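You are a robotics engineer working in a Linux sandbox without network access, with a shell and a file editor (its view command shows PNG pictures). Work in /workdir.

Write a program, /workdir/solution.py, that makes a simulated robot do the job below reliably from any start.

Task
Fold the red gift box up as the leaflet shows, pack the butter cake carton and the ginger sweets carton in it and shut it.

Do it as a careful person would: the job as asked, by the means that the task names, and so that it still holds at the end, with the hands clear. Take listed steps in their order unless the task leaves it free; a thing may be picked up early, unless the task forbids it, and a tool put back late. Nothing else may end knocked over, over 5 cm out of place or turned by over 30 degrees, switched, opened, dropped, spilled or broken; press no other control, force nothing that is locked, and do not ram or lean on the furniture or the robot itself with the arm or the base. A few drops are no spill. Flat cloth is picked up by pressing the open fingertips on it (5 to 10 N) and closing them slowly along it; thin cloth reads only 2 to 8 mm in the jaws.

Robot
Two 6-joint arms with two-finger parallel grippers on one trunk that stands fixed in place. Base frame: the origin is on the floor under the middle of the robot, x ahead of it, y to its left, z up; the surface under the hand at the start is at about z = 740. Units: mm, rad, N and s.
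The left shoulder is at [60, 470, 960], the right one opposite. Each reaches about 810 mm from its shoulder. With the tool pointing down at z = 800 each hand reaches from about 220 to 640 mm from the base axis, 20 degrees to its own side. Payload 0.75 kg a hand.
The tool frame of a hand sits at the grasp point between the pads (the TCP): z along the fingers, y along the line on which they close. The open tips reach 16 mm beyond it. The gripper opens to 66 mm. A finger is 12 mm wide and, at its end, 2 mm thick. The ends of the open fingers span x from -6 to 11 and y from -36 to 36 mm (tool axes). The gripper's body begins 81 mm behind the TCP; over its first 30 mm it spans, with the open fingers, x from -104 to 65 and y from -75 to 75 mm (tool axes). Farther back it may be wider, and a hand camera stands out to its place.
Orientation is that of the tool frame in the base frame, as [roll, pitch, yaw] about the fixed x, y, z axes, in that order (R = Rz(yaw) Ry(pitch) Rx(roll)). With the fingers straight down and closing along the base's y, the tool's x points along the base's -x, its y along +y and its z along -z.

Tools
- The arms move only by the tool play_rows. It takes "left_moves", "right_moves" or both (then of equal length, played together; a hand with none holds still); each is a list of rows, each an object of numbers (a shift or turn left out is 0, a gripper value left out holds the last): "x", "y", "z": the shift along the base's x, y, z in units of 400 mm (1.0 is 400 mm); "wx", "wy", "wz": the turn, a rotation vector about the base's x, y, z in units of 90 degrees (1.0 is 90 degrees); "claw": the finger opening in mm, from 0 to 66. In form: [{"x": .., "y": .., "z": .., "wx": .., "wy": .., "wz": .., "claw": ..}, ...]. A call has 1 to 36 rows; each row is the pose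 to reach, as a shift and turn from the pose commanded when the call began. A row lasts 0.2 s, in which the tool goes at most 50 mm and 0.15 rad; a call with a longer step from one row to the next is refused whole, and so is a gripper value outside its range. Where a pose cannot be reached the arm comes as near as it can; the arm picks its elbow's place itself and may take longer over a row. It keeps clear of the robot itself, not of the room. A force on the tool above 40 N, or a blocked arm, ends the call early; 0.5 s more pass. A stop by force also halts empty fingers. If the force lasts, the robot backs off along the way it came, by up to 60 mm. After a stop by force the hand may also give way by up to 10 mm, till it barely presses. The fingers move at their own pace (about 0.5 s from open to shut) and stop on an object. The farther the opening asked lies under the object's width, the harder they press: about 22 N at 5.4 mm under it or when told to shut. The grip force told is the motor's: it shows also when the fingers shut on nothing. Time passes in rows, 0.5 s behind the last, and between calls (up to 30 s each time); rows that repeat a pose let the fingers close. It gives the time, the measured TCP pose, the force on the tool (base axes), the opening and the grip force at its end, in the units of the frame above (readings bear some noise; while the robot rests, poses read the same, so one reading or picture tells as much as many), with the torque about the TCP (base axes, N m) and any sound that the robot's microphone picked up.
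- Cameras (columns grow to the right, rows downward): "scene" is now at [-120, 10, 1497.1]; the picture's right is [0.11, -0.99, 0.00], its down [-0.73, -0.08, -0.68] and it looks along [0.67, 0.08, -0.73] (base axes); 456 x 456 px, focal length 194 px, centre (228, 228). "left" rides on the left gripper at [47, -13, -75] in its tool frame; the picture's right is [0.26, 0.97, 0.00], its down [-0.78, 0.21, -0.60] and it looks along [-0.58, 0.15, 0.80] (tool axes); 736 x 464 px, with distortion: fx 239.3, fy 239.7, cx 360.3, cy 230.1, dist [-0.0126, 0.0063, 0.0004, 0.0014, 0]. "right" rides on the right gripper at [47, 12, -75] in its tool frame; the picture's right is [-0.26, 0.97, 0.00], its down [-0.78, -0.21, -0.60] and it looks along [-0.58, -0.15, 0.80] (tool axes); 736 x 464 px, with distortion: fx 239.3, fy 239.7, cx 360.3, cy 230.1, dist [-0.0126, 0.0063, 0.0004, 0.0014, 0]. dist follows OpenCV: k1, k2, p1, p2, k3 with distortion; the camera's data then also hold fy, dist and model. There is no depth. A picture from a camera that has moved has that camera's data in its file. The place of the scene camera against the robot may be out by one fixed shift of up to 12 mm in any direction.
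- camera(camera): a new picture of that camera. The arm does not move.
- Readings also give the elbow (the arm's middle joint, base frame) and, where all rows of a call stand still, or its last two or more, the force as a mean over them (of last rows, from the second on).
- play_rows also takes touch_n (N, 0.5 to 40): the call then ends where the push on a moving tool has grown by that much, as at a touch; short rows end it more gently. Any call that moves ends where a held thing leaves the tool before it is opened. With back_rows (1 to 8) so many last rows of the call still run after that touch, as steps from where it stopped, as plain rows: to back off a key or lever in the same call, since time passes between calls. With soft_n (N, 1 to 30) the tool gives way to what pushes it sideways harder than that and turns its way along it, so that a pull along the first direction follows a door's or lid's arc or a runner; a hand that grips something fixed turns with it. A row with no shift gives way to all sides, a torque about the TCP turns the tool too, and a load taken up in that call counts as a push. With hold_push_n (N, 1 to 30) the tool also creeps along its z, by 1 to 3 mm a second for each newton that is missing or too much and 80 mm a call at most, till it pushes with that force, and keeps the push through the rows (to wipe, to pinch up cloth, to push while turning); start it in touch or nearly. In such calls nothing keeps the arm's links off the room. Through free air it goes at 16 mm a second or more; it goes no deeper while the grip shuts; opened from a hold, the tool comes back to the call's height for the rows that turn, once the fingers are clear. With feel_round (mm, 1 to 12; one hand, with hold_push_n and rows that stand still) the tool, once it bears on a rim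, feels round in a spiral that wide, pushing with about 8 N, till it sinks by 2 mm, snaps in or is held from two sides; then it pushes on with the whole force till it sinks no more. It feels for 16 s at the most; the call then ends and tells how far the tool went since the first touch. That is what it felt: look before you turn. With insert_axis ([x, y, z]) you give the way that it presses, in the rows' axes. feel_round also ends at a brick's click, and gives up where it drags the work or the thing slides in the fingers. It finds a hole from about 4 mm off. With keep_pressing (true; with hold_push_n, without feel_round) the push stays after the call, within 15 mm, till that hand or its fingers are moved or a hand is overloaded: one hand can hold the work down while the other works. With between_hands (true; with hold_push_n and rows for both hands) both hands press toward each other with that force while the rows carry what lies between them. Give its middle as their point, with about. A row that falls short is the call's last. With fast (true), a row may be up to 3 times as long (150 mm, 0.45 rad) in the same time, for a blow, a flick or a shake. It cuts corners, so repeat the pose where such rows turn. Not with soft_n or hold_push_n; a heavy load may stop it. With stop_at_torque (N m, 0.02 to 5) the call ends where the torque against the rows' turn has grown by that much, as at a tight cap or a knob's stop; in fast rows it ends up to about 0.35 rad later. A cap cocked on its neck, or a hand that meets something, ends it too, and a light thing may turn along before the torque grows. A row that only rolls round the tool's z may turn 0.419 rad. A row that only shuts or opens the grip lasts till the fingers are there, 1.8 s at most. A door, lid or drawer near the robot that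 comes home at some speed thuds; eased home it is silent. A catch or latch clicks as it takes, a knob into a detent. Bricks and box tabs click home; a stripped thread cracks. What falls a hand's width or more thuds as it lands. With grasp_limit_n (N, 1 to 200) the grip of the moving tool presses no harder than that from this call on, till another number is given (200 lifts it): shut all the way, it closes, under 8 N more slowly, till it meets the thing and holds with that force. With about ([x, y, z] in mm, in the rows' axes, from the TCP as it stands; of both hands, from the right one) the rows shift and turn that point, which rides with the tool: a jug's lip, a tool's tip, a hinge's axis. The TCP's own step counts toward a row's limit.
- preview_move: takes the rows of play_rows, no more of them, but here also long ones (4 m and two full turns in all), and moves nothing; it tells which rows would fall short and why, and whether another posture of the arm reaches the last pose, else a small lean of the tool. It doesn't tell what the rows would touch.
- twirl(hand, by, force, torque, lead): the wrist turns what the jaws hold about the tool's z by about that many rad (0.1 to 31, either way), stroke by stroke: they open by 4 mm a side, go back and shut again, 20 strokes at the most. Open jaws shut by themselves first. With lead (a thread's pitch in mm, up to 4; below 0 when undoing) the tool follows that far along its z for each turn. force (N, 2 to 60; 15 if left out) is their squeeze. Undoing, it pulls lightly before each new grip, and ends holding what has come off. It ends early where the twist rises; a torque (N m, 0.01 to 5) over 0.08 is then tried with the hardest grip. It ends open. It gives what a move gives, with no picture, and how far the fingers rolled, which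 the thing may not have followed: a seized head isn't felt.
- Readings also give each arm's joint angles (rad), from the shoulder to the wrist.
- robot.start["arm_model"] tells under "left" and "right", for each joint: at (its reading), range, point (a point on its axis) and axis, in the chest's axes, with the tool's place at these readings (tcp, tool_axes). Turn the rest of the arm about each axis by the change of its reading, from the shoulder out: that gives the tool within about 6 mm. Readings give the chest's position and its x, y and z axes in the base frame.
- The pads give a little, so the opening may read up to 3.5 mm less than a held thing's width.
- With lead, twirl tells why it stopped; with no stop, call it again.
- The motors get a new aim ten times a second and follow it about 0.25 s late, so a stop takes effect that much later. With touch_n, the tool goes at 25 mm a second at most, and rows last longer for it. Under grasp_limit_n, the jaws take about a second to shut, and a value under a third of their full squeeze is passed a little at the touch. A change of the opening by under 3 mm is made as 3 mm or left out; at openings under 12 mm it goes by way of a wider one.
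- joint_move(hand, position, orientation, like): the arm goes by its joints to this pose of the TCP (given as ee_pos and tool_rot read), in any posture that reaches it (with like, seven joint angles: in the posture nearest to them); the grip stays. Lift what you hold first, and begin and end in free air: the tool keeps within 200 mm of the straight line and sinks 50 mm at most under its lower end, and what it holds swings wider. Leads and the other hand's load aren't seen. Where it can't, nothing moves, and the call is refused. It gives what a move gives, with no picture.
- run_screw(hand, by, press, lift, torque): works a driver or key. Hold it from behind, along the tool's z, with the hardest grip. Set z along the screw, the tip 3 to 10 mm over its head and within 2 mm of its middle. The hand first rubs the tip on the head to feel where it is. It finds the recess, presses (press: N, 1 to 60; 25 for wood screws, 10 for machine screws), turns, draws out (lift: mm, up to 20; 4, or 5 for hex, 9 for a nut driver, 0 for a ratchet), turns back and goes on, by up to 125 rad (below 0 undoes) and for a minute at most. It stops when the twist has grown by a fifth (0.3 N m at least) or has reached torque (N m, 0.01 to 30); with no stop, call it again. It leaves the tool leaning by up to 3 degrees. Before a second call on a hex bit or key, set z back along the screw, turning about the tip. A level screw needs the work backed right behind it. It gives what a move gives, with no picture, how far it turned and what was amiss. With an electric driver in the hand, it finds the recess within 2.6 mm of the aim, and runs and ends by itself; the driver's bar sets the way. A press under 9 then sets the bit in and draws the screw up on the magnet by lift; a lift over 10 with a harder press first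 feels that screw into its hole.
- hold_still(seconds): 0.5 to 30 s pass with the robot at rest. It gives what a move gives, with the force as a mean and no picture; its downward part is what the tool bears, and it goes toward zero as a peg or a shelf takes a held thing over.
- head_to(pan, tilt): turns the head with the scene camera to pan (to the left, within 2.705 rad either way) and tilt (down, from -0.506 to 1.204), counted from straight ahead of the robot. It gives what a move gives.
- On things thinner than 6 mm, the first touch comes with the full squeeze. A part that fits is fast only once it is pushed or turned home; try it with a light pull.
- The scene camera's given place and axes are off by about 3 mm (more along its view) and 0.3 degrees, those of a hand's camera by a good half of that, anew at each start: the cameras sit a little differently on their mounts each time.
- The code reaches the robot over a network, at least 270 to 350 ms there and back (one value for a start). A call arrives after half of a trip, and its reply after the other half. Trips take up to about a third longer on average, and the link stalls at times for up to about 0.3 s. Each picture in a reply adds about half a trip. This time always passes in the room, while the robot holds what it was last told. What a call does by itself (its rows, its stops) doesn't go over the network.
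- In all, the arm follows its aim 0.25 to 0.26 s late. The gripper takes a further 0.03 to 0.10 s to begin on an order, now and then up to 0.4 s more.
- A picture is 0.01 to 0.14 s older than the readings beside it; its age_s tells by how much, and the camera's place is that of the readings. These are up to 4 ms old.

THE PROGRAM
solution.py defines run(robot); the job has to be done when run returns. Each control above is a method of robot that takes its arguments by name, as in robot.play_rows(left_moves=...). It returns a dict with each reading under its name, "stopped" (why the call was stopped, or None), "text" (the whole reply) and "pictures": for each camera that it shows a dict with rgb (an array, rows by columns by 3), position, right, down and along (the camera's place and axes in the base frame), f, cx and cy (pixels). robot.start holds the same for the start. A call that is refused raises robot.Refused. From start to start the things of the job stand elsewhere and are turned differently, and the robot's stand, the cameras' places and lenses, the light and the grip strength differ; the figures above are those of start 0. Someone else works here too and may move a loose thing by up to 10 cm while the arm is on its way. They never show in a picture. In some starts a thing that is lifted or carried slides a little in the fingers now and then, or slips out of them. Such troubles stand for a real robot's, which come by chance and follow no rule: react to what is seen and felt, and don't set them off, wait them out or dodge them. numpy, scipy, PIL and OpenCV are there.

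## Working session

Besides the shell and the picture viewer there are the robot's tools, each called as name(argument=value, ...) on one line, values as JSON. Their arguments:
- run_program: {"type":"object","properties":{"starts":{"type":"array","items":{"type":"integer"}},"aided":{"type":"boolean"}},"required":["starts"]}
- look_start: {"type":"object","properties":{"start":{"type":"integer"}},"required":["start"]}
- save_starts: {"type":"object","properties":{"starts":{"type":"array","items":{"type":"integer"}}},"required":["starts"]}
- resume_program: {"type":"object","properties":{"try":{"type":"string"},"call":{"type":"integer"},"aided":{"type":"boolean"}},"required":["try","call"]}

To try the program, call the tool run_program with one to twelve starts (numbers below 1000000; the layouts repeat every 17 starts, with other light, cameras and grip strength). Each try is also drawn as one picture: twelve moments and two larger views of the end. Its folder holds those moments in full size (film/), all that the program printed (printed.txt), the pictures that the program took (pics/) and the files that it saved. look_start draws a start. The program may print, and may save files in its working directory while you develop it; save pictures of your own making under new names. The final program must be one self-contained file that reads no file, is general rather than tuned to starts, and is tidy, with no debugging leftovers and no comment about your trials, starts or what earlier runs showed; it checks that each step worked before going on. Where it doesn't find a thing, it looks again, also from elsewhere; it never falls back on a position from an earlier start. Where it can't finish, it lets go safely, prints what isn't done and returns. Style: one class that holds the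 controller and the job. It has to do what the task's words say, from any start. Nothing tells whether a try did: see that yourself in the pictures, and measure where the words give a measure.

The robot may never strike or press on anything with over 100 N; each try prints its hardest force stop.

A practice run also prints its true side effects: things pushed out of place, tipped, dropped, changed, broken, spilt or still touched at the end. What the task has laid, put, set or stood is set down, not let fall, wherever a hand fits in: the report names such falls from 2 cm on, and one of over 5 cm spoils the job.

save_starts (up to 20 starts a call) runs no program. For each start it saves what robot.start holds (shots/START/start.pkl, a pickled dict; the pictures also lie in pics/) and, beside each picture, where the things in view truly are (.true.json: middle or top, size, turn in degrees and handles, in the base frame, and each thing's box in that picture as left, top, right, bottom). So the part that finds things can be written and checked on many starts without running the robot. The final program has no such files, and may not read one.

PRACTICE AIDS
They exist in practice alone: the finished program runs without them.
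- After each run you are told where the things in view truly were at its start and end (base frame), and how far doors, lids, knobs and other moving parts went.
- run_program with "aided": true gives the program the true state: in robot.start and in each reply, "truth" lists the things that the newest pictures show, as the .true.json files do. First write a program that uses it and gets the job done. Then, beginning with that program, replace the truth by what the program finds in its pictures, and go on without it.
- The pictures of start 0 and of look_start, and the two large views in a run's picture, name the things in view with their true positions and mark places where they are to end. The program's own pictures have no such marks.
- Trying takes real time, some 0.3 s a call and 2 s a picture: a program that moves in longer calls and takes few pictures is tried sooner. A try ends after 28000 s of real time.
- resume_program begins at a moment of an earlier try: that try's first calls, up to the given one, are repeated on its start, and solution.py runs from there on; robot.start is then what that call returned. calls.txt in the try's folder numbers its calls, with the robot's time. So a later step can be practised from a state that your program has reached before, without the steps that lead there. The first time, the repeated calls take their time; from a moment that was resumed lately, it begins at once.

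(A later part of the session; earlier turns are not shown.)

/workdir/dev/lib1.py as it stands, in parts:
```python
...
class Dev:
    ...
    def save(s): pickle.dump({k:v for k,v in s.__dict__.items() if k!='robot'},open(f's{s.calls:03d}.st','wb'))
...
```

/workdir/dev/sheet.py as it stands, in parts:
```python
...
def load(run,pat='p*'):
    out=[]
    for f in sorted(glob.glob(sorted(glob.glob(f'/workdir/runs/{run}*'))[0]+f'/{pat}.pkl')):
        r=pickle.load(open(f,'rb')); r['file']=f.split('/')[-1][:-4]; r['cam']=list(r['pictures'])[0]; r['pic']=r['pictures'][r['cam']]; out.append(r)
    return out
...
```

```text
truly, at the start (base frame, mm): red gift box middle [332.0, 75.0, 741.0], turned -63.0 degrees; butter cake carton middle [365.0, 372.0, 750.0], turned -27.0 degrees; red gift box inside top [336.0, 76.0, 743.0], turned -63.0 degrees; ginger sweets carton middle [412.0, -259.0, 749.0], turned 118.0 degrees; red gift box right outer wall middle [388.0, -37.0, 741.0], turned to -0.0 degrees (shut 90.0, open 0.0); red gift box right front ear middle [307.0, -67.0, 741.0], turned to -0.0 degrees (shut 90.0, open 0.0); red gift box right wall top middle [404.0, -68.0, 741.0], turned to 0.0 degrees (shut 90.0, open 0.0); red gift box right inner wall middle [419.0, -99.0, 741.0], turned to 0.0 degrees (shut 90.0, open 0.0); red gift box right back ear middle [461.0, 11.0, 741.0], turned to 0.0 degrees (shut 90.0, open 0.0); red gift box front wall middle [254.0, 35.0, 741.0], turned to 0.0 degrees (shut 90.0, open 0.0); red gift box left back ear middle [358.0, 216.0, 741.0], turned to 0.0 degrees (shut 90.0, open 0.0); red gift box left wall top middle [261.0, 217.0, 741.0], turned to 0.0 degrees (shut 90.0, open 0.0); red gift box left outer wall middle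 [276.0, 186.0, 741.0], turned to -0.0 degrees (shut 90.0, open 0.0); red gift box back wall middle [411.0, 114.0, 741.0], turned to -0.0 degrees (shut 90.0, open 0.0); red gift box left inner wall middle [245.0, 248.0, 741.0], turned to 0.0 degrees (shut 90.0, open 0.0); red gift box left lid wing middle [441.0, 247.0, 741.0], turned to 0.0 degrees (shut 90.0, open 0.0)
truly, at the end (base frame, mm): red gift box left wall top middle [362.0, 101.0, 804.0], turned to 93.4 degrees (shut 90.0, open 0.0); red gift box right wall top middle [372.0, -79.0, 804.0], turned to 93.1 degrees (shut 90.0, open 0.0); red gift box left outer wall middle [362.0, 105.0, 773.0], turned to 89.6 degrees (shut 90.0, open 0.0); red gift box left inner wall middle [363.0, 97.0, 773.0], turned to 85.9 degrees (shut 90.0, open 0.0); red gift box left lid wing middle [364.0, 92.0, 779.0], turned to 93.1 degrees (shut 90.0, open 0.0); red gift box right outer wall middle [372.0, -82.0, 773.0], turned to 89.6 degrees (shut 90.0, open 0.0); red gift box right inner wall middle [372.0, -75.0, 773.0], turned to 86.3 degrees (shut 90.0, open 0.0); red gift box right lid wing middle [373.0, -70.0, 779.0], turned to 91.6 degrees (shut 90.0, open 0.0); red gift box lid middle [368.0, 11.0, 802.0], turned to 91.4 degrees (shut 90.0, open 0.0); red gift box back wall middle [423.0, 14.0, 773.0], turned to 91.0 degrees (shut 90.0, open 0.0); red gift box front wall middle [311.0, 8.0, 773.0], turned to 89.3 degrees (shut 90.0, open 0.0); green toddler t-shirt middle [400.0, 619.0, 762.0], its own corners (two of the hem, then the upper outer ends) [[445.0, 564.0, 756.0], [414.0, 566.0, 741.0], [429.0, 623.0, 741.0], [296.0, 566.0, 741.0]], the middle of its top edge [384.0, 654.0, 744.0], 23% lying open
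truly, parts that move: red gift box right outer wall turns from 90 (shut) to 0 (open) degrees: -0 at the start, -0 to 91.4 on the way, 89.6 at the end; red gift box right front ear turns from 90 (shut) to 0 (open) degrees: -0 at the start, -7.5 to 172 on the way, 89.5 at the end; red gift box right wall top turns from 90 (shut) to 0 (open) degrees: 0 at the start, 0 to 98.3 on the way, 93.1 at the end; red gift box right inner wall turns from 90 (shut) to 0 (open) degrees: 0 at the start, -0.1 to 110.5 on the way, 86.3 at the end; red gift box right back ear turns from 90 (shut) to 0 (open) degrees: 0 at the start, -7.2 to 162.4 on the way, 90 at the end; red gift box front wall turns from 90 (shut) to 0 (open) degrees: 0 at the start, 0 to 142 on the way, 89.3 at the end; red gift box left back ear turns from 90 (shut) to 0 (open) degrees: 0 at the start, -23 to 171.5 on the way, 89.9 at the end; red gift box left wall top turns from 90 (shut) to 0 (open) degrees: 0 at the start, 0 to 97.3 on the way, 93.4 at the end
The box is folded, packed and shut.

start 1013: the program ran to its end; ended at 1089 s after 595 calls; force stops 1, the hardest at 40 N; side effects: none; picture: runs/084_start1013/film.png
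truly, at the start (base frame, mm): red gift box middle [341.0, 92.0, 741.0], turned -59.0 degrees; butter cake carton middle [382.0, 403.0, 750.0], turned -149.0 degrees; red gift box inside top [345.0, 94.0, 743.0], turned -59.0 degrees; ginger sweets carton middle [348.0, -205.0, 749.0], turned 47.0 degrees; red gift box left lid wing middle [436.0, 273.0, 741.0], turned to 0.0 degrees (shut 90.0, open 0.0); red gift box left back ear middle [356.0, 236.0, 741.0], turned to 0.0 degrees (shut 90.0, open 0.0); red gift box lid middle [490.0, 183.0, 741.0], turned to -0.0 degrees (shut 90.0, open 0.0); red gift box back wall middle [417.0, 138.0, 741.0], turned to -0.0 degrees (shut 90.0, open 0.0); red gift box left outer wall middle [276.0, 199.0, 741.0], turned to -0.0 degrees (shut 90.0, open 0.0); red gift box left wall top middle [258.0, 229.0, 741.0], turned to 0.0 degrees (shut 90.0, open 0.0); red gift box left inner wall middle [241.0, 258.0, 741.0], turned to 0.0 degrees (shut 90.0, open 0.0); red gift box tuck flap middle [561.0, 226.0, 741.0], turned to -0.0 degrees (shut 90.0, open 0.0); red gift box right front ear middle [327.0, -51.0, 741.0], turned to -0.0 degrees (shut 90.0, open 0.0); red gift box front wall middle [266.0, 47.0, 741.0], turned to 0.0 degrees (shut 90.0, open 0.0); red gift box right outer wall middle [406.0, -14.0, 741.0], turned to -0.0 degrees (shut 90.0, open 0.0); red gift box right wall top middle [424.0, -44.0, 741.0], turned to 0.0 degrees (shut 90.0, open 0.0)
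truly, at the end (base frame, mm): red gift box right wall top middle [380.0, -99.0, 804.0], turned to 93.0 degrees (shut 90.0, open 0.0); red gift box left wall top middle [365.0, 81.0, 804.0], turned to 93.2 degrees (shut 90.0, open 0.0); red gift box right outer wall middle [381.0, -102.0, 773.0], turned to 89.6 degrees (shut 90.0, open 0.0); red gift box right inner wall middle [380.0, -95.0, 773.0], turned to 86.3 degrees (shut 90.0, open 0.0); red gift box right lid wing middle [381.0, -89.0, 779.0], turned to 94.2 degrees (shut 90.0, open 0.0); red gift box left outer wall middle [364.0, 84.0, 773.0], turned to 89.6 degrees (shut 90.0, open 0.0); red gift box left inner wall middle [365.0, 77.0, 773.0], turned to 86.2 degrees (shut 90.0, open 0.0); red gift box left lid wing middle [367.0, 72.0, 779.0], turned to 92.0 degrees (shut 90.0, open 0.0); red gift box lid middle [373.0, -9.0, 802.0], turned to 91.3 degrees (shut 90.0, open 0.0); red gift box front wall middle [316.0, -14.0, 773.0], turned to 89.3 degrees (shut 90.0, open 0.0); red gift box back wall middle [428.0, -4.0, 773.0], turned to 91.1 degrees (shut 90.0, open 0.0); gift box leaflet middle [739.0, 136.0, 873.0], turned -88.0 degrees; green toddler t-shirt middle [349.0, 670.0, 762.0], its own corners (two of the hem, then the upper outer ends) [[395.0, 614.0, 756.0], [363.0, 617.0, 741.0], [378.0, 673.0, 741.0], [246.0, 616.0, 741.0]], the middle of its top edge [334.0, 704.0, 744.0], 23% lying open
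truly, parts that move: red gift box left lid wing turns from 90 (shut) to 0 (open) degrees: 0 at the start, 0 to 172 on the way, 92 at the end; red gift box left back ear turns from 90 (shut) to 0 (open) degrees: 0 at the start, -22.8 to 167.7 on the way, 89.9 at the end; red gift box lid turns from 90 (shut) to 0 (open) degrees: -0 at the start, -8.6 to 91.3 on the way, 91.3 at the end; red gift box back wall turns from 90 (shut) to 0 (open) degrees: -0 at the start, -0 to 141.3 on the way, 91.1 at the end; red gift box left outer wall turns from 90 (shut) to 0 (open) degrees: -0 at the start, -0 to 91.7 on the way, 89.6 at the end; red gift box left wall top turns from 90 (shut) to 0 (open) degrees: 0 at the start, 0 to 98.2 on the way, 93.2 at the end; red gift box left inner wall turns from 90 (shut) to 0 (open) degrees: 0 at the start, 0 to 110.8 on the way, 86.2 at the end; red gift box tuck flap turns from 90 (shut) to 0 (open) degrees: -0 at the start, -1 to 117.3 on the way, 88.3 at the end
Could not get the ginger sweets carton out of the way: the ginger sweets carton has been moved
Could not fold the right outer wall up: stopped in row 7 (right hand): the force on the tool passed its limit at 40 N (the readings are from after the stop); the commanded pose is now the measured one
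The box is folded, packed and shut.

start 1014: the program ran to its end; ended at 1037 s after 562 calls; force stops 0; side effects: none; picture: runs/084_start1014/film.png
truly, at the start (base frame, mm): red gift box middle [329.0, 129.0, 741.0], turned -79.0 degrees; butter cake carton middle [376.0, 364.0, 750.0], turned -45.0 degrees; red gift box inside top [333.0, 130.0, 743.0], turned -79.0 degrees; ginger sweets carton middle [375.0, -202.0, 749.0], turned 49.0 degrees; red gift box right wall top middle [360.0, -28.0, 741.0], turned to 0.0 degrees (shut 90.0, open 0.0); red gift box right inner wall middle [366.0, -61.0, 741.0], turned to 0.0 degrees (shut 90.0, open 0.0); red gift box right outer wall middle [353.0, 6.0, 741.0], turned to -0.0 degrees (shut 90.0, open 0.0); red gift box right front ear middle [266.0, 0.0, 741.0], turned to -0.0 degrees (shut 90.0, open 0.0); red gift box right back ear middle [436.0, 33.0, 741.0], turned to 0.0 degrees (shut 90.0, open 0.0); red gift box left outer wall middle [306.0, 252.0, 741.0], turned to -0.0 degrees (shut 90.0, open 0.0); red gift box left wall top middle [299.0, 286.0, 741.0], turned to 0.0 degrees (shut 90.0, open 0.0); red gift box left back ear middle [393.0, 258.0, 741.0], turned to 0.0 degrees (shut 90.0, open 0.0); red gift box left inner wall middle [292.0, 320.0, 741.0], turned to 0.0 degrees (shut 90.0, open 0.0); red gift box front wall middle [243.0, 112.0, 741.0], turned to 0.0 degrees (shut 90.0, open 0.0); red gift box back wall middle [416.0, 146.0, 741.0], turned to -0.0 degrees (shut 90.0, open 0.0); red gift box right lid wing middle [521.0, 59.0, 741.0], turned to 0.0 degrees (shut 90.0, open 0.0)
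truly, at the end (base frame, mm): red gift box left wall top middle [362.0, 97.0, 804.0], turned to 93.6 degrees (shut 90.0, open 0.0); red gift box right wall top middle [367.0, -84.0, 804.0], turned to 92.9 degrees (shut 90.0, open 0.0); red gift box left outer wall middle [362.0, 100.0, 773.0], turned to 89.6 degrees (shut 90.0, open 0.0); red gift box left inner wall middle [362.0, 93.0, 773.0], turned to 85.7 degrees (shut 90.0, open 0.0); red gift box left lid wing middle [364.0, 88.0, 779.0], turned to 92.4 degrees (shut 90.0, open 0.0); red gift box right outer wall middle [367.0, -87.0, 773.0], turned to 89.6 degrees (shut 90.0, open 0.0); red gift box right inner wall middle [366.0, -80.0, 773.0], turned to 86.4 degrees (shut 90.0, open 0.0); red gift box right lid wing middle [368.0, -75.0, 779.0], turned to 91.3 degrees (shut 90.0, open 0.0); red gift box lid middle [365.0, 7.0, 802.0], turned to 91.5 degrees (shut 90.0, open 0.0); red gift box back wall middle [420.0, 8.0, 773.0], turned to 90.9 degrees (shut 90.0, open 0.0); red gift box front wall middle [308.0, 5.0, 773.0], turned to 89.3 degrees (shut 90.0, open 0.0); green toddler t-shirt middle [350.0, 669.0, 762.0], its own corners (two of the hem, then the upper outer ends) [[395.0, 614.0, 756.0], [364.0, 616.0, 741.0], [379.0, 673.0, 741.0], [246.0, 616.0, 741.0]], the middle of its top edge [334.0, 704.0, 744.0], 23% lying open; gift box leaflet middle [723.0, 78.0, 873.0], turned -101.0 degrees
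truly, parts that move: red gift box right wall top turns from 90 (shut) to 0 (open) degrees: 0 at the start, 0 to 98.7 on the way, 92.9 at the end; red gift box right inner wall turns from 90 (shut) to 0 (open) degrees: 0 at the start, -0.1 to 110.3 on the way, 86.4 at the end; red gift box right outer wall turns from 90 (shut) to 0 (open) degrees: -0 at the start, -0 to 91.6 on the way, 89.6 at the end; red gift box right front ear turns from 90 (shut) to 0 (open) degrees: -0 at the start, -7.2 to 172 on the way, 89.5 at the end; red gift box right back ear turns from 90 (shut) to 0 (open) degrees: 0 at the start, -8.1 to 163.5 on the way, 90 at the end; red gift box left outer wall turns from 90 (shut) to 0 (open) degrees: -0 at the start, -0.1 to 92.8 on the way, 89.6 at the end; red gift box left wall top turns from 90 (shut) to 0 (open) degrees: 0 at the start, 0 to 97.9 on the way, 93.6 at the end; red gift box left back ear turns from 90 (shut) to 0 (open) degrees: 0 at the start, -22.6 to 169 on the way, 90 at the end
The box is folded, packed and shut.

start 1015: the program ran to its end; ended at 1030 s after 537 calls; force stops 0; side effects: none; picture: runs/084_start1015/film.png
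truly, at the start (base frame, mm): red gift box middle [302.0, 42.0, 741.0], turned -99.0 degrees; butter cake carton middle [319.0, 368.0, 750.0], turned 47.0 degrees; red gift box inside top [306.0, 41.0, 743.0], turned -99.0 degrees; ginger sweets carton middle [351.0, -249.0, 749.0], turned -1.0 degrees; red gift box left inner wall middle [331.0, 234.0, 741.0], turned to 0.0 degrees (shut 90.0, open 0.0); red gift box left wall top middle [326.0, 200.0, 741.0], turned to 0.0 degrees (shut 90.0, open 0.0); red gift box left back ear middle [405.0, 142.0, 741.0], turned to 0.0 degrees (shut 90.0, open 0.0); red gift box left outer wall middle [321.0, 165.0, 741.0], turned to -0.0 degrees (shut 90.0, open 0.0); red gift box left lid wing middle [490.0, 119.0, 741.0], turned to 0.0 degrees (shut 90.0, open 0.0); red gift box left front ear middle [233.0, 168.0, 741.0], turned to -0.0 degrees (shut 90.0, open 0.0); red gift box back wall middle [389.0, 28.0, 741.0], turned to -0.0 degrees (shut 90.0, open 0.0); red gift box right outer wall middle [283.0, -82.0, 741.0], turned to -0.0 degrees (shut 90.0, open 0.0); red gift box right wall top middle [277.0, -116.0, 741.0], turned to 0.0 degrees (shut 90.0, open 0.0); red gift box right inner wall middle [272.0, -150.0, 741.0], turned to 0.0 degrees (shut 90.0, open 0.0); red gift box right front ear middle [198.0, -59.0, 741.0], turned to -0.0 degrees (shut 90.0, open 0.0); red gift box right back ear middle [370.0, -85.0, 741.0], turned to 0.0 degrees (shut 90.0, open 0.0)
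truly, at the end (base frame, mm): red gift box right wall top middle [380.0, -96.0, 804.0], turned to 93.0 degrees (shut 90.0, open 0.0); red gift box left wall top middle [369.0, 85.0, 804.0], turned to 93.2 degrees (shut 90.0, open 0.0); red gift box right outer wall middle [380.0, -99.0, 773.0], turned to 89.6 degrees (shut 90.0, open 0.0); red gift box left outer wall middle [368.0, 88.0, 773.0], turned to 89.6 degrees (shut 90.0, open 0.0); red gift box right inner wall middle [380.0, -92.0, 773.0], turned to 86.4 degrees (shut 90.0, open 0.0); red gift box right lid wing middle [380.0, -87.0, 779.0], turned to 91.2 degrees (shut 90.0, open 0.0); red gift box left inner wall middle [369.0, 81.0, 773.0], turned to 86.1 degrees (shut 90.0, open 0.0); red gift box left lid wing middle [370.0, 75.0, 779.0], turned to 92.7 degrees (shut 90.0, open 0.0); red gift box lid middle [375.0, -5.0, 802.0], turned to 91.5 degrees (shut 90.0, open 0.0); red gift box back wall middle [430.0, -2.0, 773.0], turned to 90.9 degrees (shut 90.0, open 0.0); red gift box front wall middle [318.0, -9.0, 773.0], turned to 89.3 degrees (shut 90.0, open 0.0); gift box leaflet middle [707.0, 175.0, 873.0], turned -88.0 degrees; green toddler t-shirt middle [349.0, 620.0, 762.0], its own corners (two of the hem, then the upper outer ends) [[395.0, 564.0, 756.0], [363.0, 567.0, 741.0], [378.0, 623.0, 741.0], [246.0, 566.0, 741.0]], the middle of its top edge [334.0, 654.0, 744.0], 23% lying open
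truly, parts that move: red gift box left inner wall turns from 90 (shut) to 0 (open) degrees: 0 at the start, 0 to 110.6 on the way, 86.1 at the end; red gift box left wall top turns from 90 (shut) to 0 (open) degrees: 0 at the start, 0 to 98.3 on the way, 93.2 at the end; red gift box left back ear turns from 90 (shut) to 0 (open) degrees: 0 at the start, -23.6 to 169 on the way, 90.2 at the end; red gift box left outer wall turns from 90 (shut) to 0 (open) degrees: -0 at the start, -0 to 93.4 on the way, 89.6 at the end; red gift box left lid wing turns from 90 (shut) to 0 (open) degrees: 0 at the start, 0 to 172 on the way, 92.7 at the end; red gift box left front ear turns from 90 (shut) to 0 (open) degrees: -0 at the start, -23.2 to 172 on the way, 89.5 at the end; red gift box back wall turns from 90 (shut) to 0 (open) degrees: -0 at the start, -0 to 142 on the way, 90.9 at the end; red gift box right outer wall turns from 90 (shut) to 0 (open) degrees: -0 at the start, -0 to 93.9 on the way, 89.6 at the end
The box is folded, packed and shut.

start 1016: the program ran to its end; ended at 1018 s after 533 calls; force stops 0; side effects: none; picture: runs/084_start1016/film.png
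truly, at the start (base frame, mm): red gift box middle [343.0, -113.0, 741.0], turned -90.0 degrees; butter cake carton middle [332.0, 299.0, 750.0], turned 35.0 degrees; red gift box inside top [347.0, -113.0, 743.0], turned -90.0 degrees; ginger sweets carton middle [343.0, -403.0, 749.0], turned 156.0 degrees; red gift box right inner wall middle [344.0, -307.0, 741.0], turned to 0.0 degrees (shut 90.0, open 0.0); red gift box right wall top middle [344.0, -273.0, 741.0], turned to 0.0 degrees (shut 90.0, open 0.0); red gift box right back ear middle [430.0, -228.0, 741.0], turned to 0.0 degrees (shut 90.0, open 0.0); red gift box right outer wall middle [343.0, -238.0, 741.0], turned to -0.0 degrees (shut 90.0, open 0.0); red gift box right lid wing middle [518.0, -217.0, 741.0], turned to 0.0 degrees (shut 90.0, open 0.0); red gift box left front ear middle [255.0, 1.0, 741.0], turned to -0.0 degrees (shut 90.0, open 0.0); red gift box left outer wall middle [342.0, 12.0, 741.0], turned to -0.0 degrees (shut 90.0, open 0.0); red gift box left wall top middle [342.0, 47.0, 741.0], turned to 0.0 degrees (shut 90.0, open 0.0); red gift box left inner wall middle [342.0, 81.0, 741.0], turned to 0.0 degrees (shut 90.0, open 0.0); red gift box right front ear middle [257.0, -229.0, 741.0], turned to -0.0 degrees (shut 90.0, open 0.0); red gift box front wall middle [255.0, -114.0, 741.0], turned to 0.0 degrees (shut 90.0, open 0.0); red gift box left back ear middle [429.0, 2.0, 741.0], turned to 0.0 degrees (shut 90.0, open 0.0)
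truly, at the end (base frame, mm): red gift box left wall top middle [361.0, 96.0, 804.0], turned to 93.6 degrees (shut 90.0, open 0.0); red gift box right wall top middle [378.0, -84.0, 804.0], turned to 93.0 degrees (shut 90.0, open 0.0); red gift box left outer wall middle [360.0, 99.0, 773.0], turned to 89.6 degrees (shut 90.0, open 0.0); red gift box right outer wall middle [379.0, -87.0, 773.0], turned to 89.6 degrees (shut 90.0, open 0.0); red gift box left inner wall middle [361.0, 92.0, 773.0], turned to 85.8 degrees (shut 90.0, open 0.0); red gift box left lid wing middle [363.0, 87.0, 779.0], turned to 92.3 degrees (shut 90.0, open 0.0); red gift box right inner wall middle [378.0, -80.0, 773.0], turned to 86.4 degrees (shut 90.0, open 0.0); red gift box right lid wing middle [379.0, -75.0, 779.0], turned to 91.2 degrees (shut 90.0, open 0.0); green toddler t-shirt middle [349.0, 520.0, 762.0], its own corners (two of the hem, then the upper outer ends) [[395.0, 464.0, 756.0], [363.0, 467.0, 741.0], [378.0, 523.0, 741.0], [246.0, 466.0, 741.0]], the middle of its top edge [334.0, 554.0, 744.0], 23% lying open; red gift box lid middle [370.0, 6.0, 802.0], turned to 91.5 degrees (shut 90.0, open 0.0); red gift box back wall middle [425.0, 11.0, 773.0], turned to 90.9 degrees (shut 90.0, open 0.0); red gift box front wall middle [313.0, 0.0, 773.0], turned to 89.3 degrees (shut 90.0, open 0.0)
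truly, parts that move: red gift box right inner wall turns from 90 (shut) to 0 (open) degrees: 0 at the start, -0.1 to 109.4 on the way, 86.4 at the end; red gift box right wall top turns from 90 (shut) to 0 (open) degrees: 0 at the start, 0 to 98.8 on the way, 93 at the end; red gift box right back ear turns from 90 (shut) to 0 (open) degrees: 0 at the start, -7.2 to 161.5 on the way, 90 at the end; red gift box right outer wall turns from 90 (shut) to 0 (open) degrees: -0 at the start, -0 to 92.5 on the way, 89.6 at the end; red gift box right lid wing turns from 90 (shut) to 0 (open) degrees: 0 at the start, -7.2 to 172 on the way, 91.2 at the end; red gift box left front ear turns from 90 (shut) to 0 (open) degrees: -0 at the start, -21.8 to 172 on the way, 89.5 at the end; red gift box left outer wall turns from 90 (shut) to 0 (open) degrees: -0 at the start, -0 to 91.2 on the way, 89.6 at the end; red gift box left wall top turns from 90 (shut) to 0 (open) degrees: 0 at the start, 0 to 99.1 on the way, 93.6 at the end
The box is folded, packed and shut.

start 1017: the program ran to its end; ended at 1023 s after 552 calls; force stops 0; side effects: none; picture: runs/084_start1017/film.png
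truly, at the start (base frame, mm): red gift box middle [326.0, -22.0, 741.0], turned -64.0 degrees; butter cake carton middle [391.0, 305.0, 750.0], turned 162.0 degrees; red gift box inside top [329.0, -20.0, 743.0], turned -64.0 degrees; ginger sweets carton middle [339.0, -379.0, 749.0], turned 154.0 degrees; red gift box left back ear middle [352.0, 120.0, 741.0], turned to 0.0 degrees (shut 90.0, open 0.0); red gift box left outer wall middle [270.0, 90.0, 741.0], turned to -0.0 degrees (shut 90.0, open 0.0); red gift box left wall top middle [255.0, 122.0, 741.0], turned to 0.0 degrees (shut 90.0, open 0.0); red gift box left inner wall middle [240.0, 152.0, 741.0], turned to 0.0 degrees (shut 90.0, open 0.0); red gift box left lid wing middle [436.0, 150.0, 741.0], turned to 0.0 degrees (shut 90.0, open 0.0); red gift box back wall middle [405.0, 18.0, 741.0], turned to -0.0 degrees (shut 90.0, open 0.0); red gift box right inner wall middle [412.0, -196.0, 741.0], turned to 0.0 degrees (shut 90.0, open 0.0); red gift box right wall top middle [397.0, -165.0, 741.0], turned to 0.0 degrees (shut 90.0, open 0.0); red gift box right front ear middle [299.0, -163.0, 741.0], turned to -0.0 degrees (shut 90.0, open 0.0); red gift box right outer wall middle [381.0, -134.0, 741.0], turned to -0.0 degrees (shut 90.0, open 0.0); red gift box lid middle [482.0, 56.0, 741.0], turned to -0.0 degrees (shut 90.0, open 0.0); red gift box front wall middle [247.0, -61.0, 741.0], turned to 0.0 degrees (shut 90.0, open 0.0)
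truly, at the end (base frame, mm): red gift box left wall top middle [359.0, 93.0, 804.0], turned to 93.5 degrees (shut 90.0, open 0.0); red gift box right wall top middle [377.0, -87.0, 804.0], turned to 93.0 degrees (shut 90.0, open 0.0); red gift box left outer wall middle [358.0, 96.0, 773.0], turned to 89.6 degrees (shut 90.0, open 0.0); red gift box right outer wall middle [378.0, -90.0, 773.0], turned to 89.6 degrees (shut 90.0, open 0.0); red gift box left inner wall middle [359.0, 89.0, 773.0], turned to 85.8 degrees (shut 90.0, open 0.0); red gift box left lid wing middle [361.0, 84.0, 779.0], turned to 92.3 degrees (shut 90.0, open 0.0); red gift box right inner wall middle [377.0, -83.0, 773.0], turned to 86.4 degrees (shut 90.0, open 0.0); red gift box right lid wing middle [377.0, -78.0, 779.0], turned to 91.5 degrees (shut 90.0, open 0.0); green toddler t-shirt middle [350.0, 519.0, 762.0], its own corners (two of the hem, then the upper outer ends) [[395.0, 464.0, 756.0], [363.0, 466.0, 741.0], [378.0, 523.0, 741.0], [246.0, 466.0, 741.0]], the middle of its top edge [334.0, 554.0, 744.0], 23% lying open; red gift box lid middle [368.0, 3.0, 802.0], turned to 91.3 degrees (shut 90.0, open 0.0); red gift box back wall middle [424.0, 9.0, 773.0], turned to 91.1 degrees (shut 90.0, open 0.0); red gift box front wall middle [311.0, -3.0, 773.0], turned to 89.3 degrees (shut 90.0, open 0.0); gift box leaflet middle [714.0, -117.0, 873.0], turned -93.0 degrees
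truly, parts that move: red gift box left back ear turns from 90 (shut) to 0 (open) degrees: 0 at the start, -22.8 to 166.9 on the way, 90.3 at the end; red gift box left outer wall turns from 90 (shut) to 0 (open) degrees: -0 at the start, -0 to 91.5 on the way, 89.6 at the end; red gift box left wall top turns from 90 (shut) to 0 (open) degrees: 0 at the start, 0 to 98.6 on the way, 93.5 at the end; red gift box left inner wall turns from 90 (shut) to 0 (open) degrees: 0 at the start, 0 to 109.7 on the way, 85.8 at the end; red gift box left lid wing turns from 90 (shut) to 0 (open) degrees: 0 at the start, -0.5 to 172 on the way, 92.3 at the end; red gift box back wall turns from 90 (shut) to 0 (open) degrees: -0 at the start, -0.1 to 141.4 on the way, 91.1 at the end; red gift box right inner wall turns from 90 (shut) to 0 (open) degrees: 0 at the start, -0.1 to 110.3 on the way, 86.4 at the end; red gift box right wall top turns from 90 (shut) to 0 (open) degrees: 0 at the start, 0 to 98.8 on the way, 93 at the end
The box is folded, packed and shut.

start 1018: the program ran to its end; ended at 1081 s after 567 calls; force stops 0; side effects: none; picture: runs/084_start1018/film.png
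truly, at the start (base frame, mm): red gift box middle [379.0, -38.0, 741.0], turned -114.0 degrees; butter cake carton middle [383.0, 286.0, 750.0], turned 1.0 degrees; red gift box inside top [383.0, -40.0, 743.0], turned -114.0 degrees; ginger sweets carton middle [417.0, -279.0, 749.0], turned 87.0 degrees; red gift box right back ear middle [412.0, -178.0, 741.0], turned to 0.0 degrees (shut 90.0, open 0.0); red gift box right wall top middle [314.0, -184.0, 741.0], turned to 0.0 degrees (shut 90.0, open 0.0); red gift box right outer wall middle [328.0, -152.0, 741.0], turned to -0.0 degrees (shut 90.0, open 0.0); red gift box right inner wall middle [300.0, -215.0, 741.0], turned to 0.0 degrees (shut 90.0, open 0.0); red gift box right lid wing middle [496.0, -205.0, 741.0], turned to 0.0 degrees (shut 90.0, open 0.0); red gift box right front ear middle [253.0, -108.0, 741.0], turned to -0.0 degrees (shut 90.0, open 0.0); red gift box back wall middle [460.0, -74.0, 741.0], turned to -0.0 degrees (shut 90.0, open 0.0); red gift box left front ear middle [347.0, 102.0, 741.0], turned to -0.0 degrees (shut 90.0, open 0.0); red gift box lid middle [539.0, -109.0, 741.0], turned to -0.0 degrees (shut 90.0, open 0.0); red gift box left outer wall middle [430.0, 76.0, 741.0], turned to -0.0 degrees (shut 90.0, open 0.0); red gift box left wall top middle [444.0, 108.0, 741.0], turned to 0.0 degrees (shut 90.0, open 0.0); red gift box front wall middle [299.0, -2.0, 741.0], turned to 0.0 degrees (shut 90.0, open 0.0)
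truly, at the end (base frame, mm): red gift box left wall top middle [372.0, 91.0, 804.0], turned to 93.1 degrees (shut 90.0, open 0.0); red gift box right wall top middle [373.0, -89.0, 804.0], turned to 93.0 degrees (shut 90.0, open 0.0); red gift box left outer wall middle [372.0, 94.0, 773.0], turned to 89.6 degrees (shut 90.0, open 0.0); red gift box left inner wall middle [372.0, 87.0, 773.0], turned to 86.3 degrees (shut 90.0, open 0.0); red gift box left lid wing middle [374.0, 82.0, 779.0], turned to 91.2 degrees (shut 90.0, open 0.0); red gift box right outer wall middle [373.0, -93.0, 773.0], turned to 89.6 degrees (shut 90.0, open 0.0); red gift box right inner wall middle [373.0, -85.0, 773.0], turned to 86.3 degrees (shut 90.0, open 0.0); red gift box right lid wing middle [374.0, -80.0, 779.0], turned to 92.0 degrees (shut 90.0, open 0.0); green toddler t-shirt middle [400.0, 569.0, 762.0], its own corners (two of the hem, then the upper outer ends) [[445.0, 514.0, 756.0], [414.0, 516.0, 741.0], [428.0, 573.0, 741.0], [296.0, 516.0, 741.0]], the middle of its top edge [384.0, 604.0, 744.0], 23% lying open; red gift box lid middle [373.0, 1.0, 802.0], turned to 91.4 degrees (shut 90.0, open 0.0); red gift box back wall middle [429.0, 1.0, 773.0], turned to 91.0 degrees (shut 90.0, open 0.0); red gift box front wall middle [316.0, 1.0, 773.0], turned to 89.3 degrees (shut 90.0, open 0.0)
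truly, parts that move: red gift box right back ear turns from 90 (shut) to 0 (open) degrees: 0 at the start, -7.5 to 160.6 on the way, 90 at the end; red gift box right wall top turns from 90 (shut) to 0 (open) degrees: 0 at the start, 0 to 99.1 on the way, 93 at the end; red gift box right outer wall turns from 90 (shut) to 0 (open) degrees: -0 at the start, -0 to 91.5 on the way, 89.6 at the end; red gift box right inner wall turns from 90 (shut) to 0 (open) degrees: 0 at the start, -0.1 to 110.2 on the way, 86.3 at the end; red gift box right lid wing turns from 90 (shut) to 0 (open) degrees: 0 at the start, -5.7 to 172 on the way, 92 at the end; red gift box right front ear turns from 90 (shut) to 0 (open) degrees: -0 at the start, -8.4 to 172 on the way, 89.5 at the end; red gift box back wall turns from 90 (shut) to 0 (open) degrees: -0 at the start, -0 to 141.5 on the way, 91 at the end; red gift box left front ear turns from 90 (shut) to 0 (open) degrees: -0 at the start, -22.7 to 172 on the way, 89.5 at the end
The box is folded, packed and shut.
```

```bash
cd /workdir; cmp solution.py keep/v084.py && cmp solution.py runs/084_start1007/solution.py && echo same; ls runs/084_start1008 runs/084_start1008/film; ls runs/084_start1008/pics | grep png | tail -32 | tr '\n' ' '; python3 -c "
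from PIL import Image; print(Image.open('runs/084_start1008/film.png').size, Image.open(sorted(__import__('glob').glob('runs/084_start1008/film/*'))[0]).size)"; cut -c1-300 runs/084_start1008/pics/$(ls runs/084_start1008/pics | grep json | tail -1) | head -30 | tr -d '\n ' | cut -c1-400
```

```text
same
runs/084_start1008:
calls.txt
film
film.png
pics
printed.txt
solution.py

runs/084_start1008/film:
00_0s.png
01_134s.png
02_260s.png
03_426s.png
04_547s.png
05_660s.png
06_690s.png
07_769s.png
08_888s.png
09_992s.png
10_1025s.png
11_1096s.png
437_right.png 440_scene.png 441_right.png 462_scene.png 463_right.png 470_scene.png 471_left.png 474_scene.png 475_left.png 477_left.png 479_left.png 491_left.png 500_scene.png 501_right.png 504_scene.png 505_right.png 507_right.png 509_right.png 521_right.png 534_scene.png 535_right.png 545_scene.png 546_right.png 553_scene.png 554_left.png 557_scene.png 558_left.png 570_scene.png 571_left.png 605_scene.png 606_left.png 607_right.png (1280, 1000) (640, 400)
{"position":[371.6,-386.0,974.3],"right":[-0.9575,0.2362,0.1656],"down":[0.2133,0.1928,0.9577],"along":[0.1944,0.9524,-0.235],"f":239.3,"cx":360.3,"cy":230.1,"fy":239.7,"dist":[-0.0126,0.0063,0.0004,0.0014,0],"model":"radial","age_s":0.086}
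```

View /workdir/runs/084_start1008/film.png

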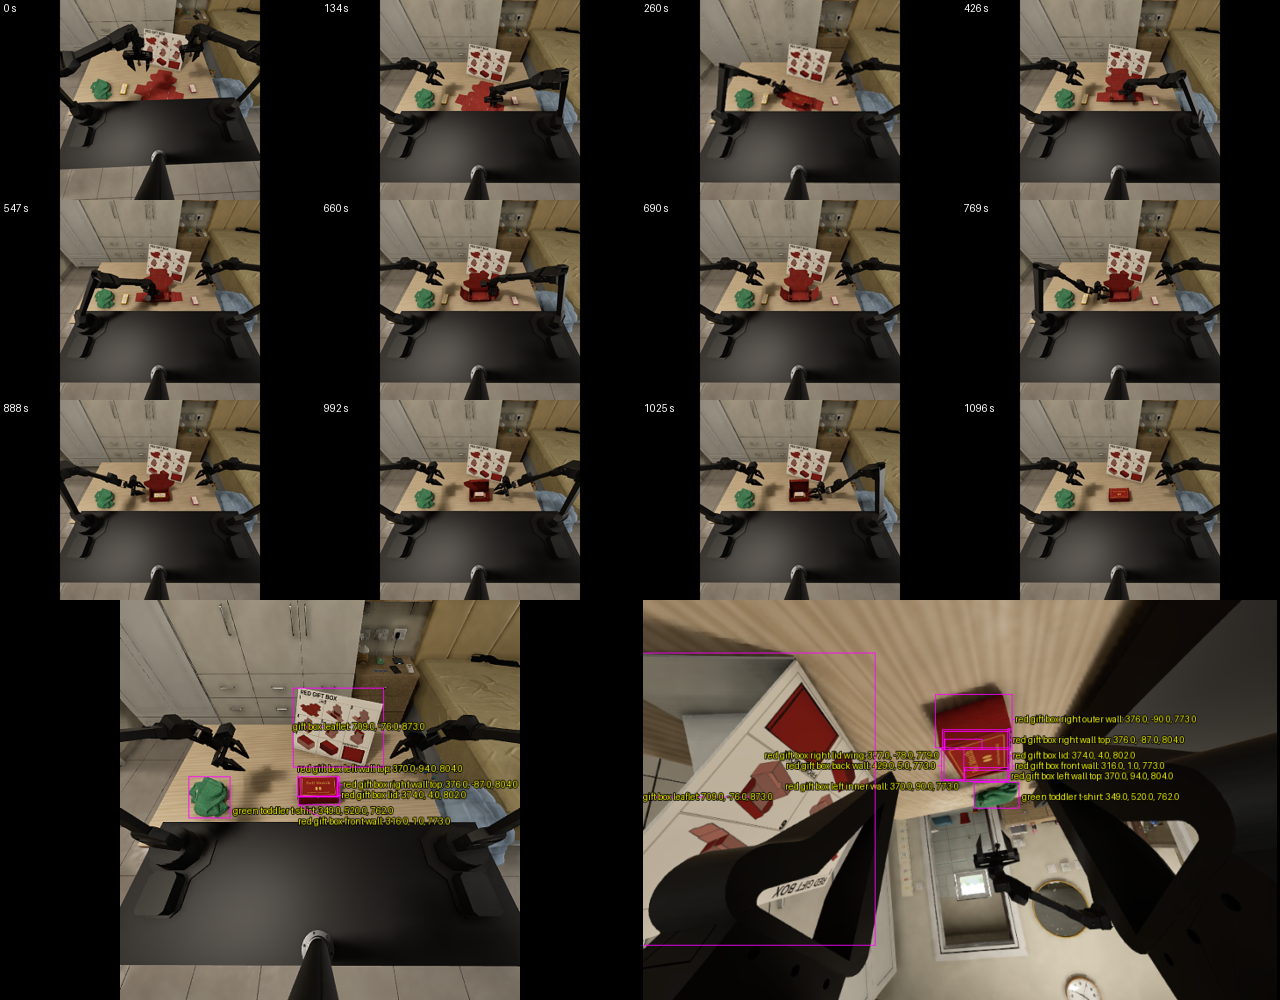

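```bash
cd /workdir; cat > /tmp/s.py <<'E'
import glob,json,os,numpy as np
from PIL import Image,ImageDraw
W=Image.new('RGB',(1680,1000))
for i,d in enumerate(sorted(glob.glob('runs/084_*'))):
    P=[(f,json.load(open(f))) for f in sorted(glob.glob(d+'/pics/*.json')) if 'true' not in f]
    def crop(f,c,pt,r,size):
        v=np.array(pt)-c['position']; z=v@c['along']; x=c['cx']+c['f']*(v@c['right'])/z; y=c['cy']+c['f']*(v@c['down'])/z
        return Image.open(f[:-5]+'.png').convert('RGB').crop((int(x-r[0]),int(y-r[1]),int(x+r[0]),int(y+r[1]))).resize(size,Image.BICUBIC).point(lambda p:int(255*(p/255)**0.7))
    ins={h:[(f,c) for f,c in P if h in f and abs(c['position'][1])<40 and c['position'][2]<960 and c['along'][2]<-0.6 and int(os.path.basename(f)[:3])>380] for h in('left','right')}
    X,Y=560*(i%3),250*(i//3)
    for k,h in enumerate(('left','right')):
        if ins[h]: W.paste(crop(*ins[h][-1],[368,0,770],(110,150),(180,245)),(X+182*k,Y))
        else: print(d,'no',h)
    f,c=[p for p in P if 'left' in p[0]][-1]; W.paste(crop(f,c,[370,0,775],(62,84),(180,245)),(X+364,Y))
    ImageDraw.Draw(W).text((X+3,Y+3),d[-4:],fill=(255,255,0))
W.save('/tmp/a.png')
E
python3 /tmp/s.py; for s in 1007 1008 1013; do echo "# $s"; cut -c1-150 runs/084_start$s/printed.txt; done
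```

```text
runs/084_start1007 no left
runs/084_start1007 no right
runs/084_start1008 no left
runs/084_start1008 no right
runs/084_start1009 no left
runs/084_start1009 no right
runs/084_start1010 no left
runs/084_start1010 no right
runs/084_start1011 no left
runs/084_start1011 no right
runs/084_start1012 no left
runs/084_start1012 no right
runs/084_start1013 no left
runs/084_start1013 no right
runs/084_start1014 no left
runs/084_start1014 no right
runs/084_start1015 no left
runs/084_start1015 no right
runs/084_start1016 no left
runs/084_start1016 no right
runs/084_start1017 no left
runs/084_start1017 no right
runs/084_start1018 no left
runs/084_start1018 no right
# 1007
Could not get the butter cake carton out of the way: stopped in row 5 (left hand): the force on the tool changed by as much as was asked; the commande
The box is folded, packed and shut.
# 1008
Could not lock the left inner wall: the front and back walls lean out
Could not lock the left inner wall: the front and back walls lean out
The box is folded, packed and shut.
# 1013
Could not get the ginger sweets carton out of the way: the ginger sweets carton has been moved
Could not fold the right outer wall up: stopped in row 7 (right hand): the force on the tool passed its limit at 40 N (the readings are from after the
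The box is folded, packed and shut.
```

View /tmp/a.png

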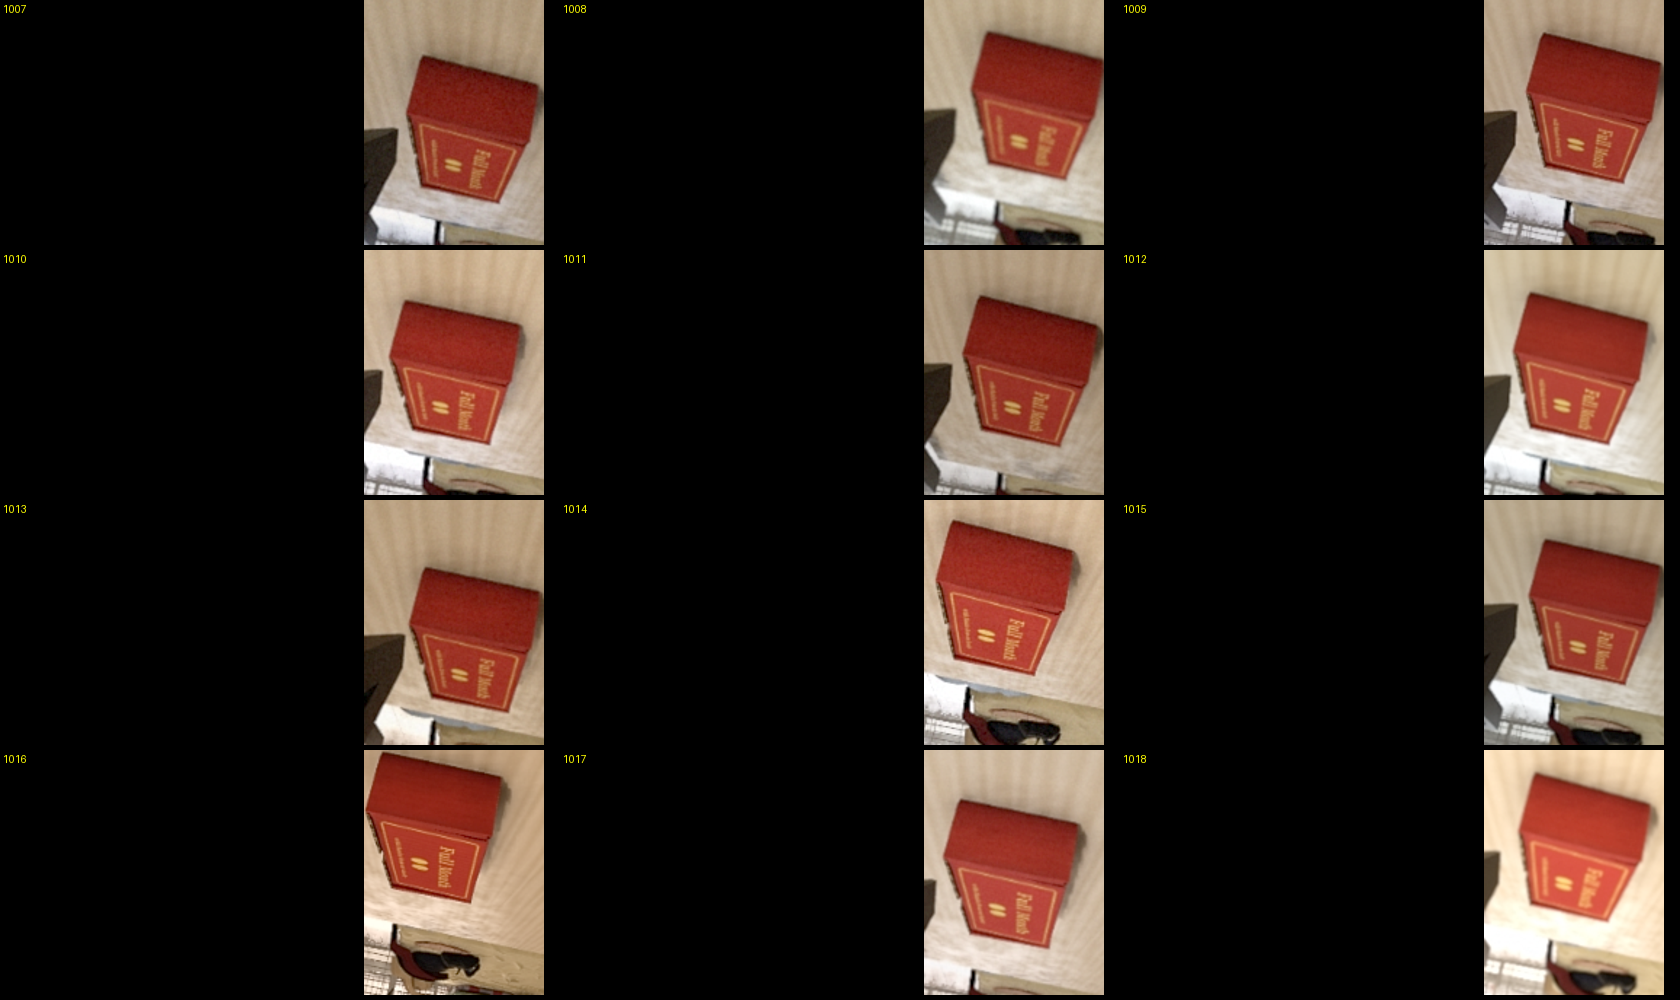

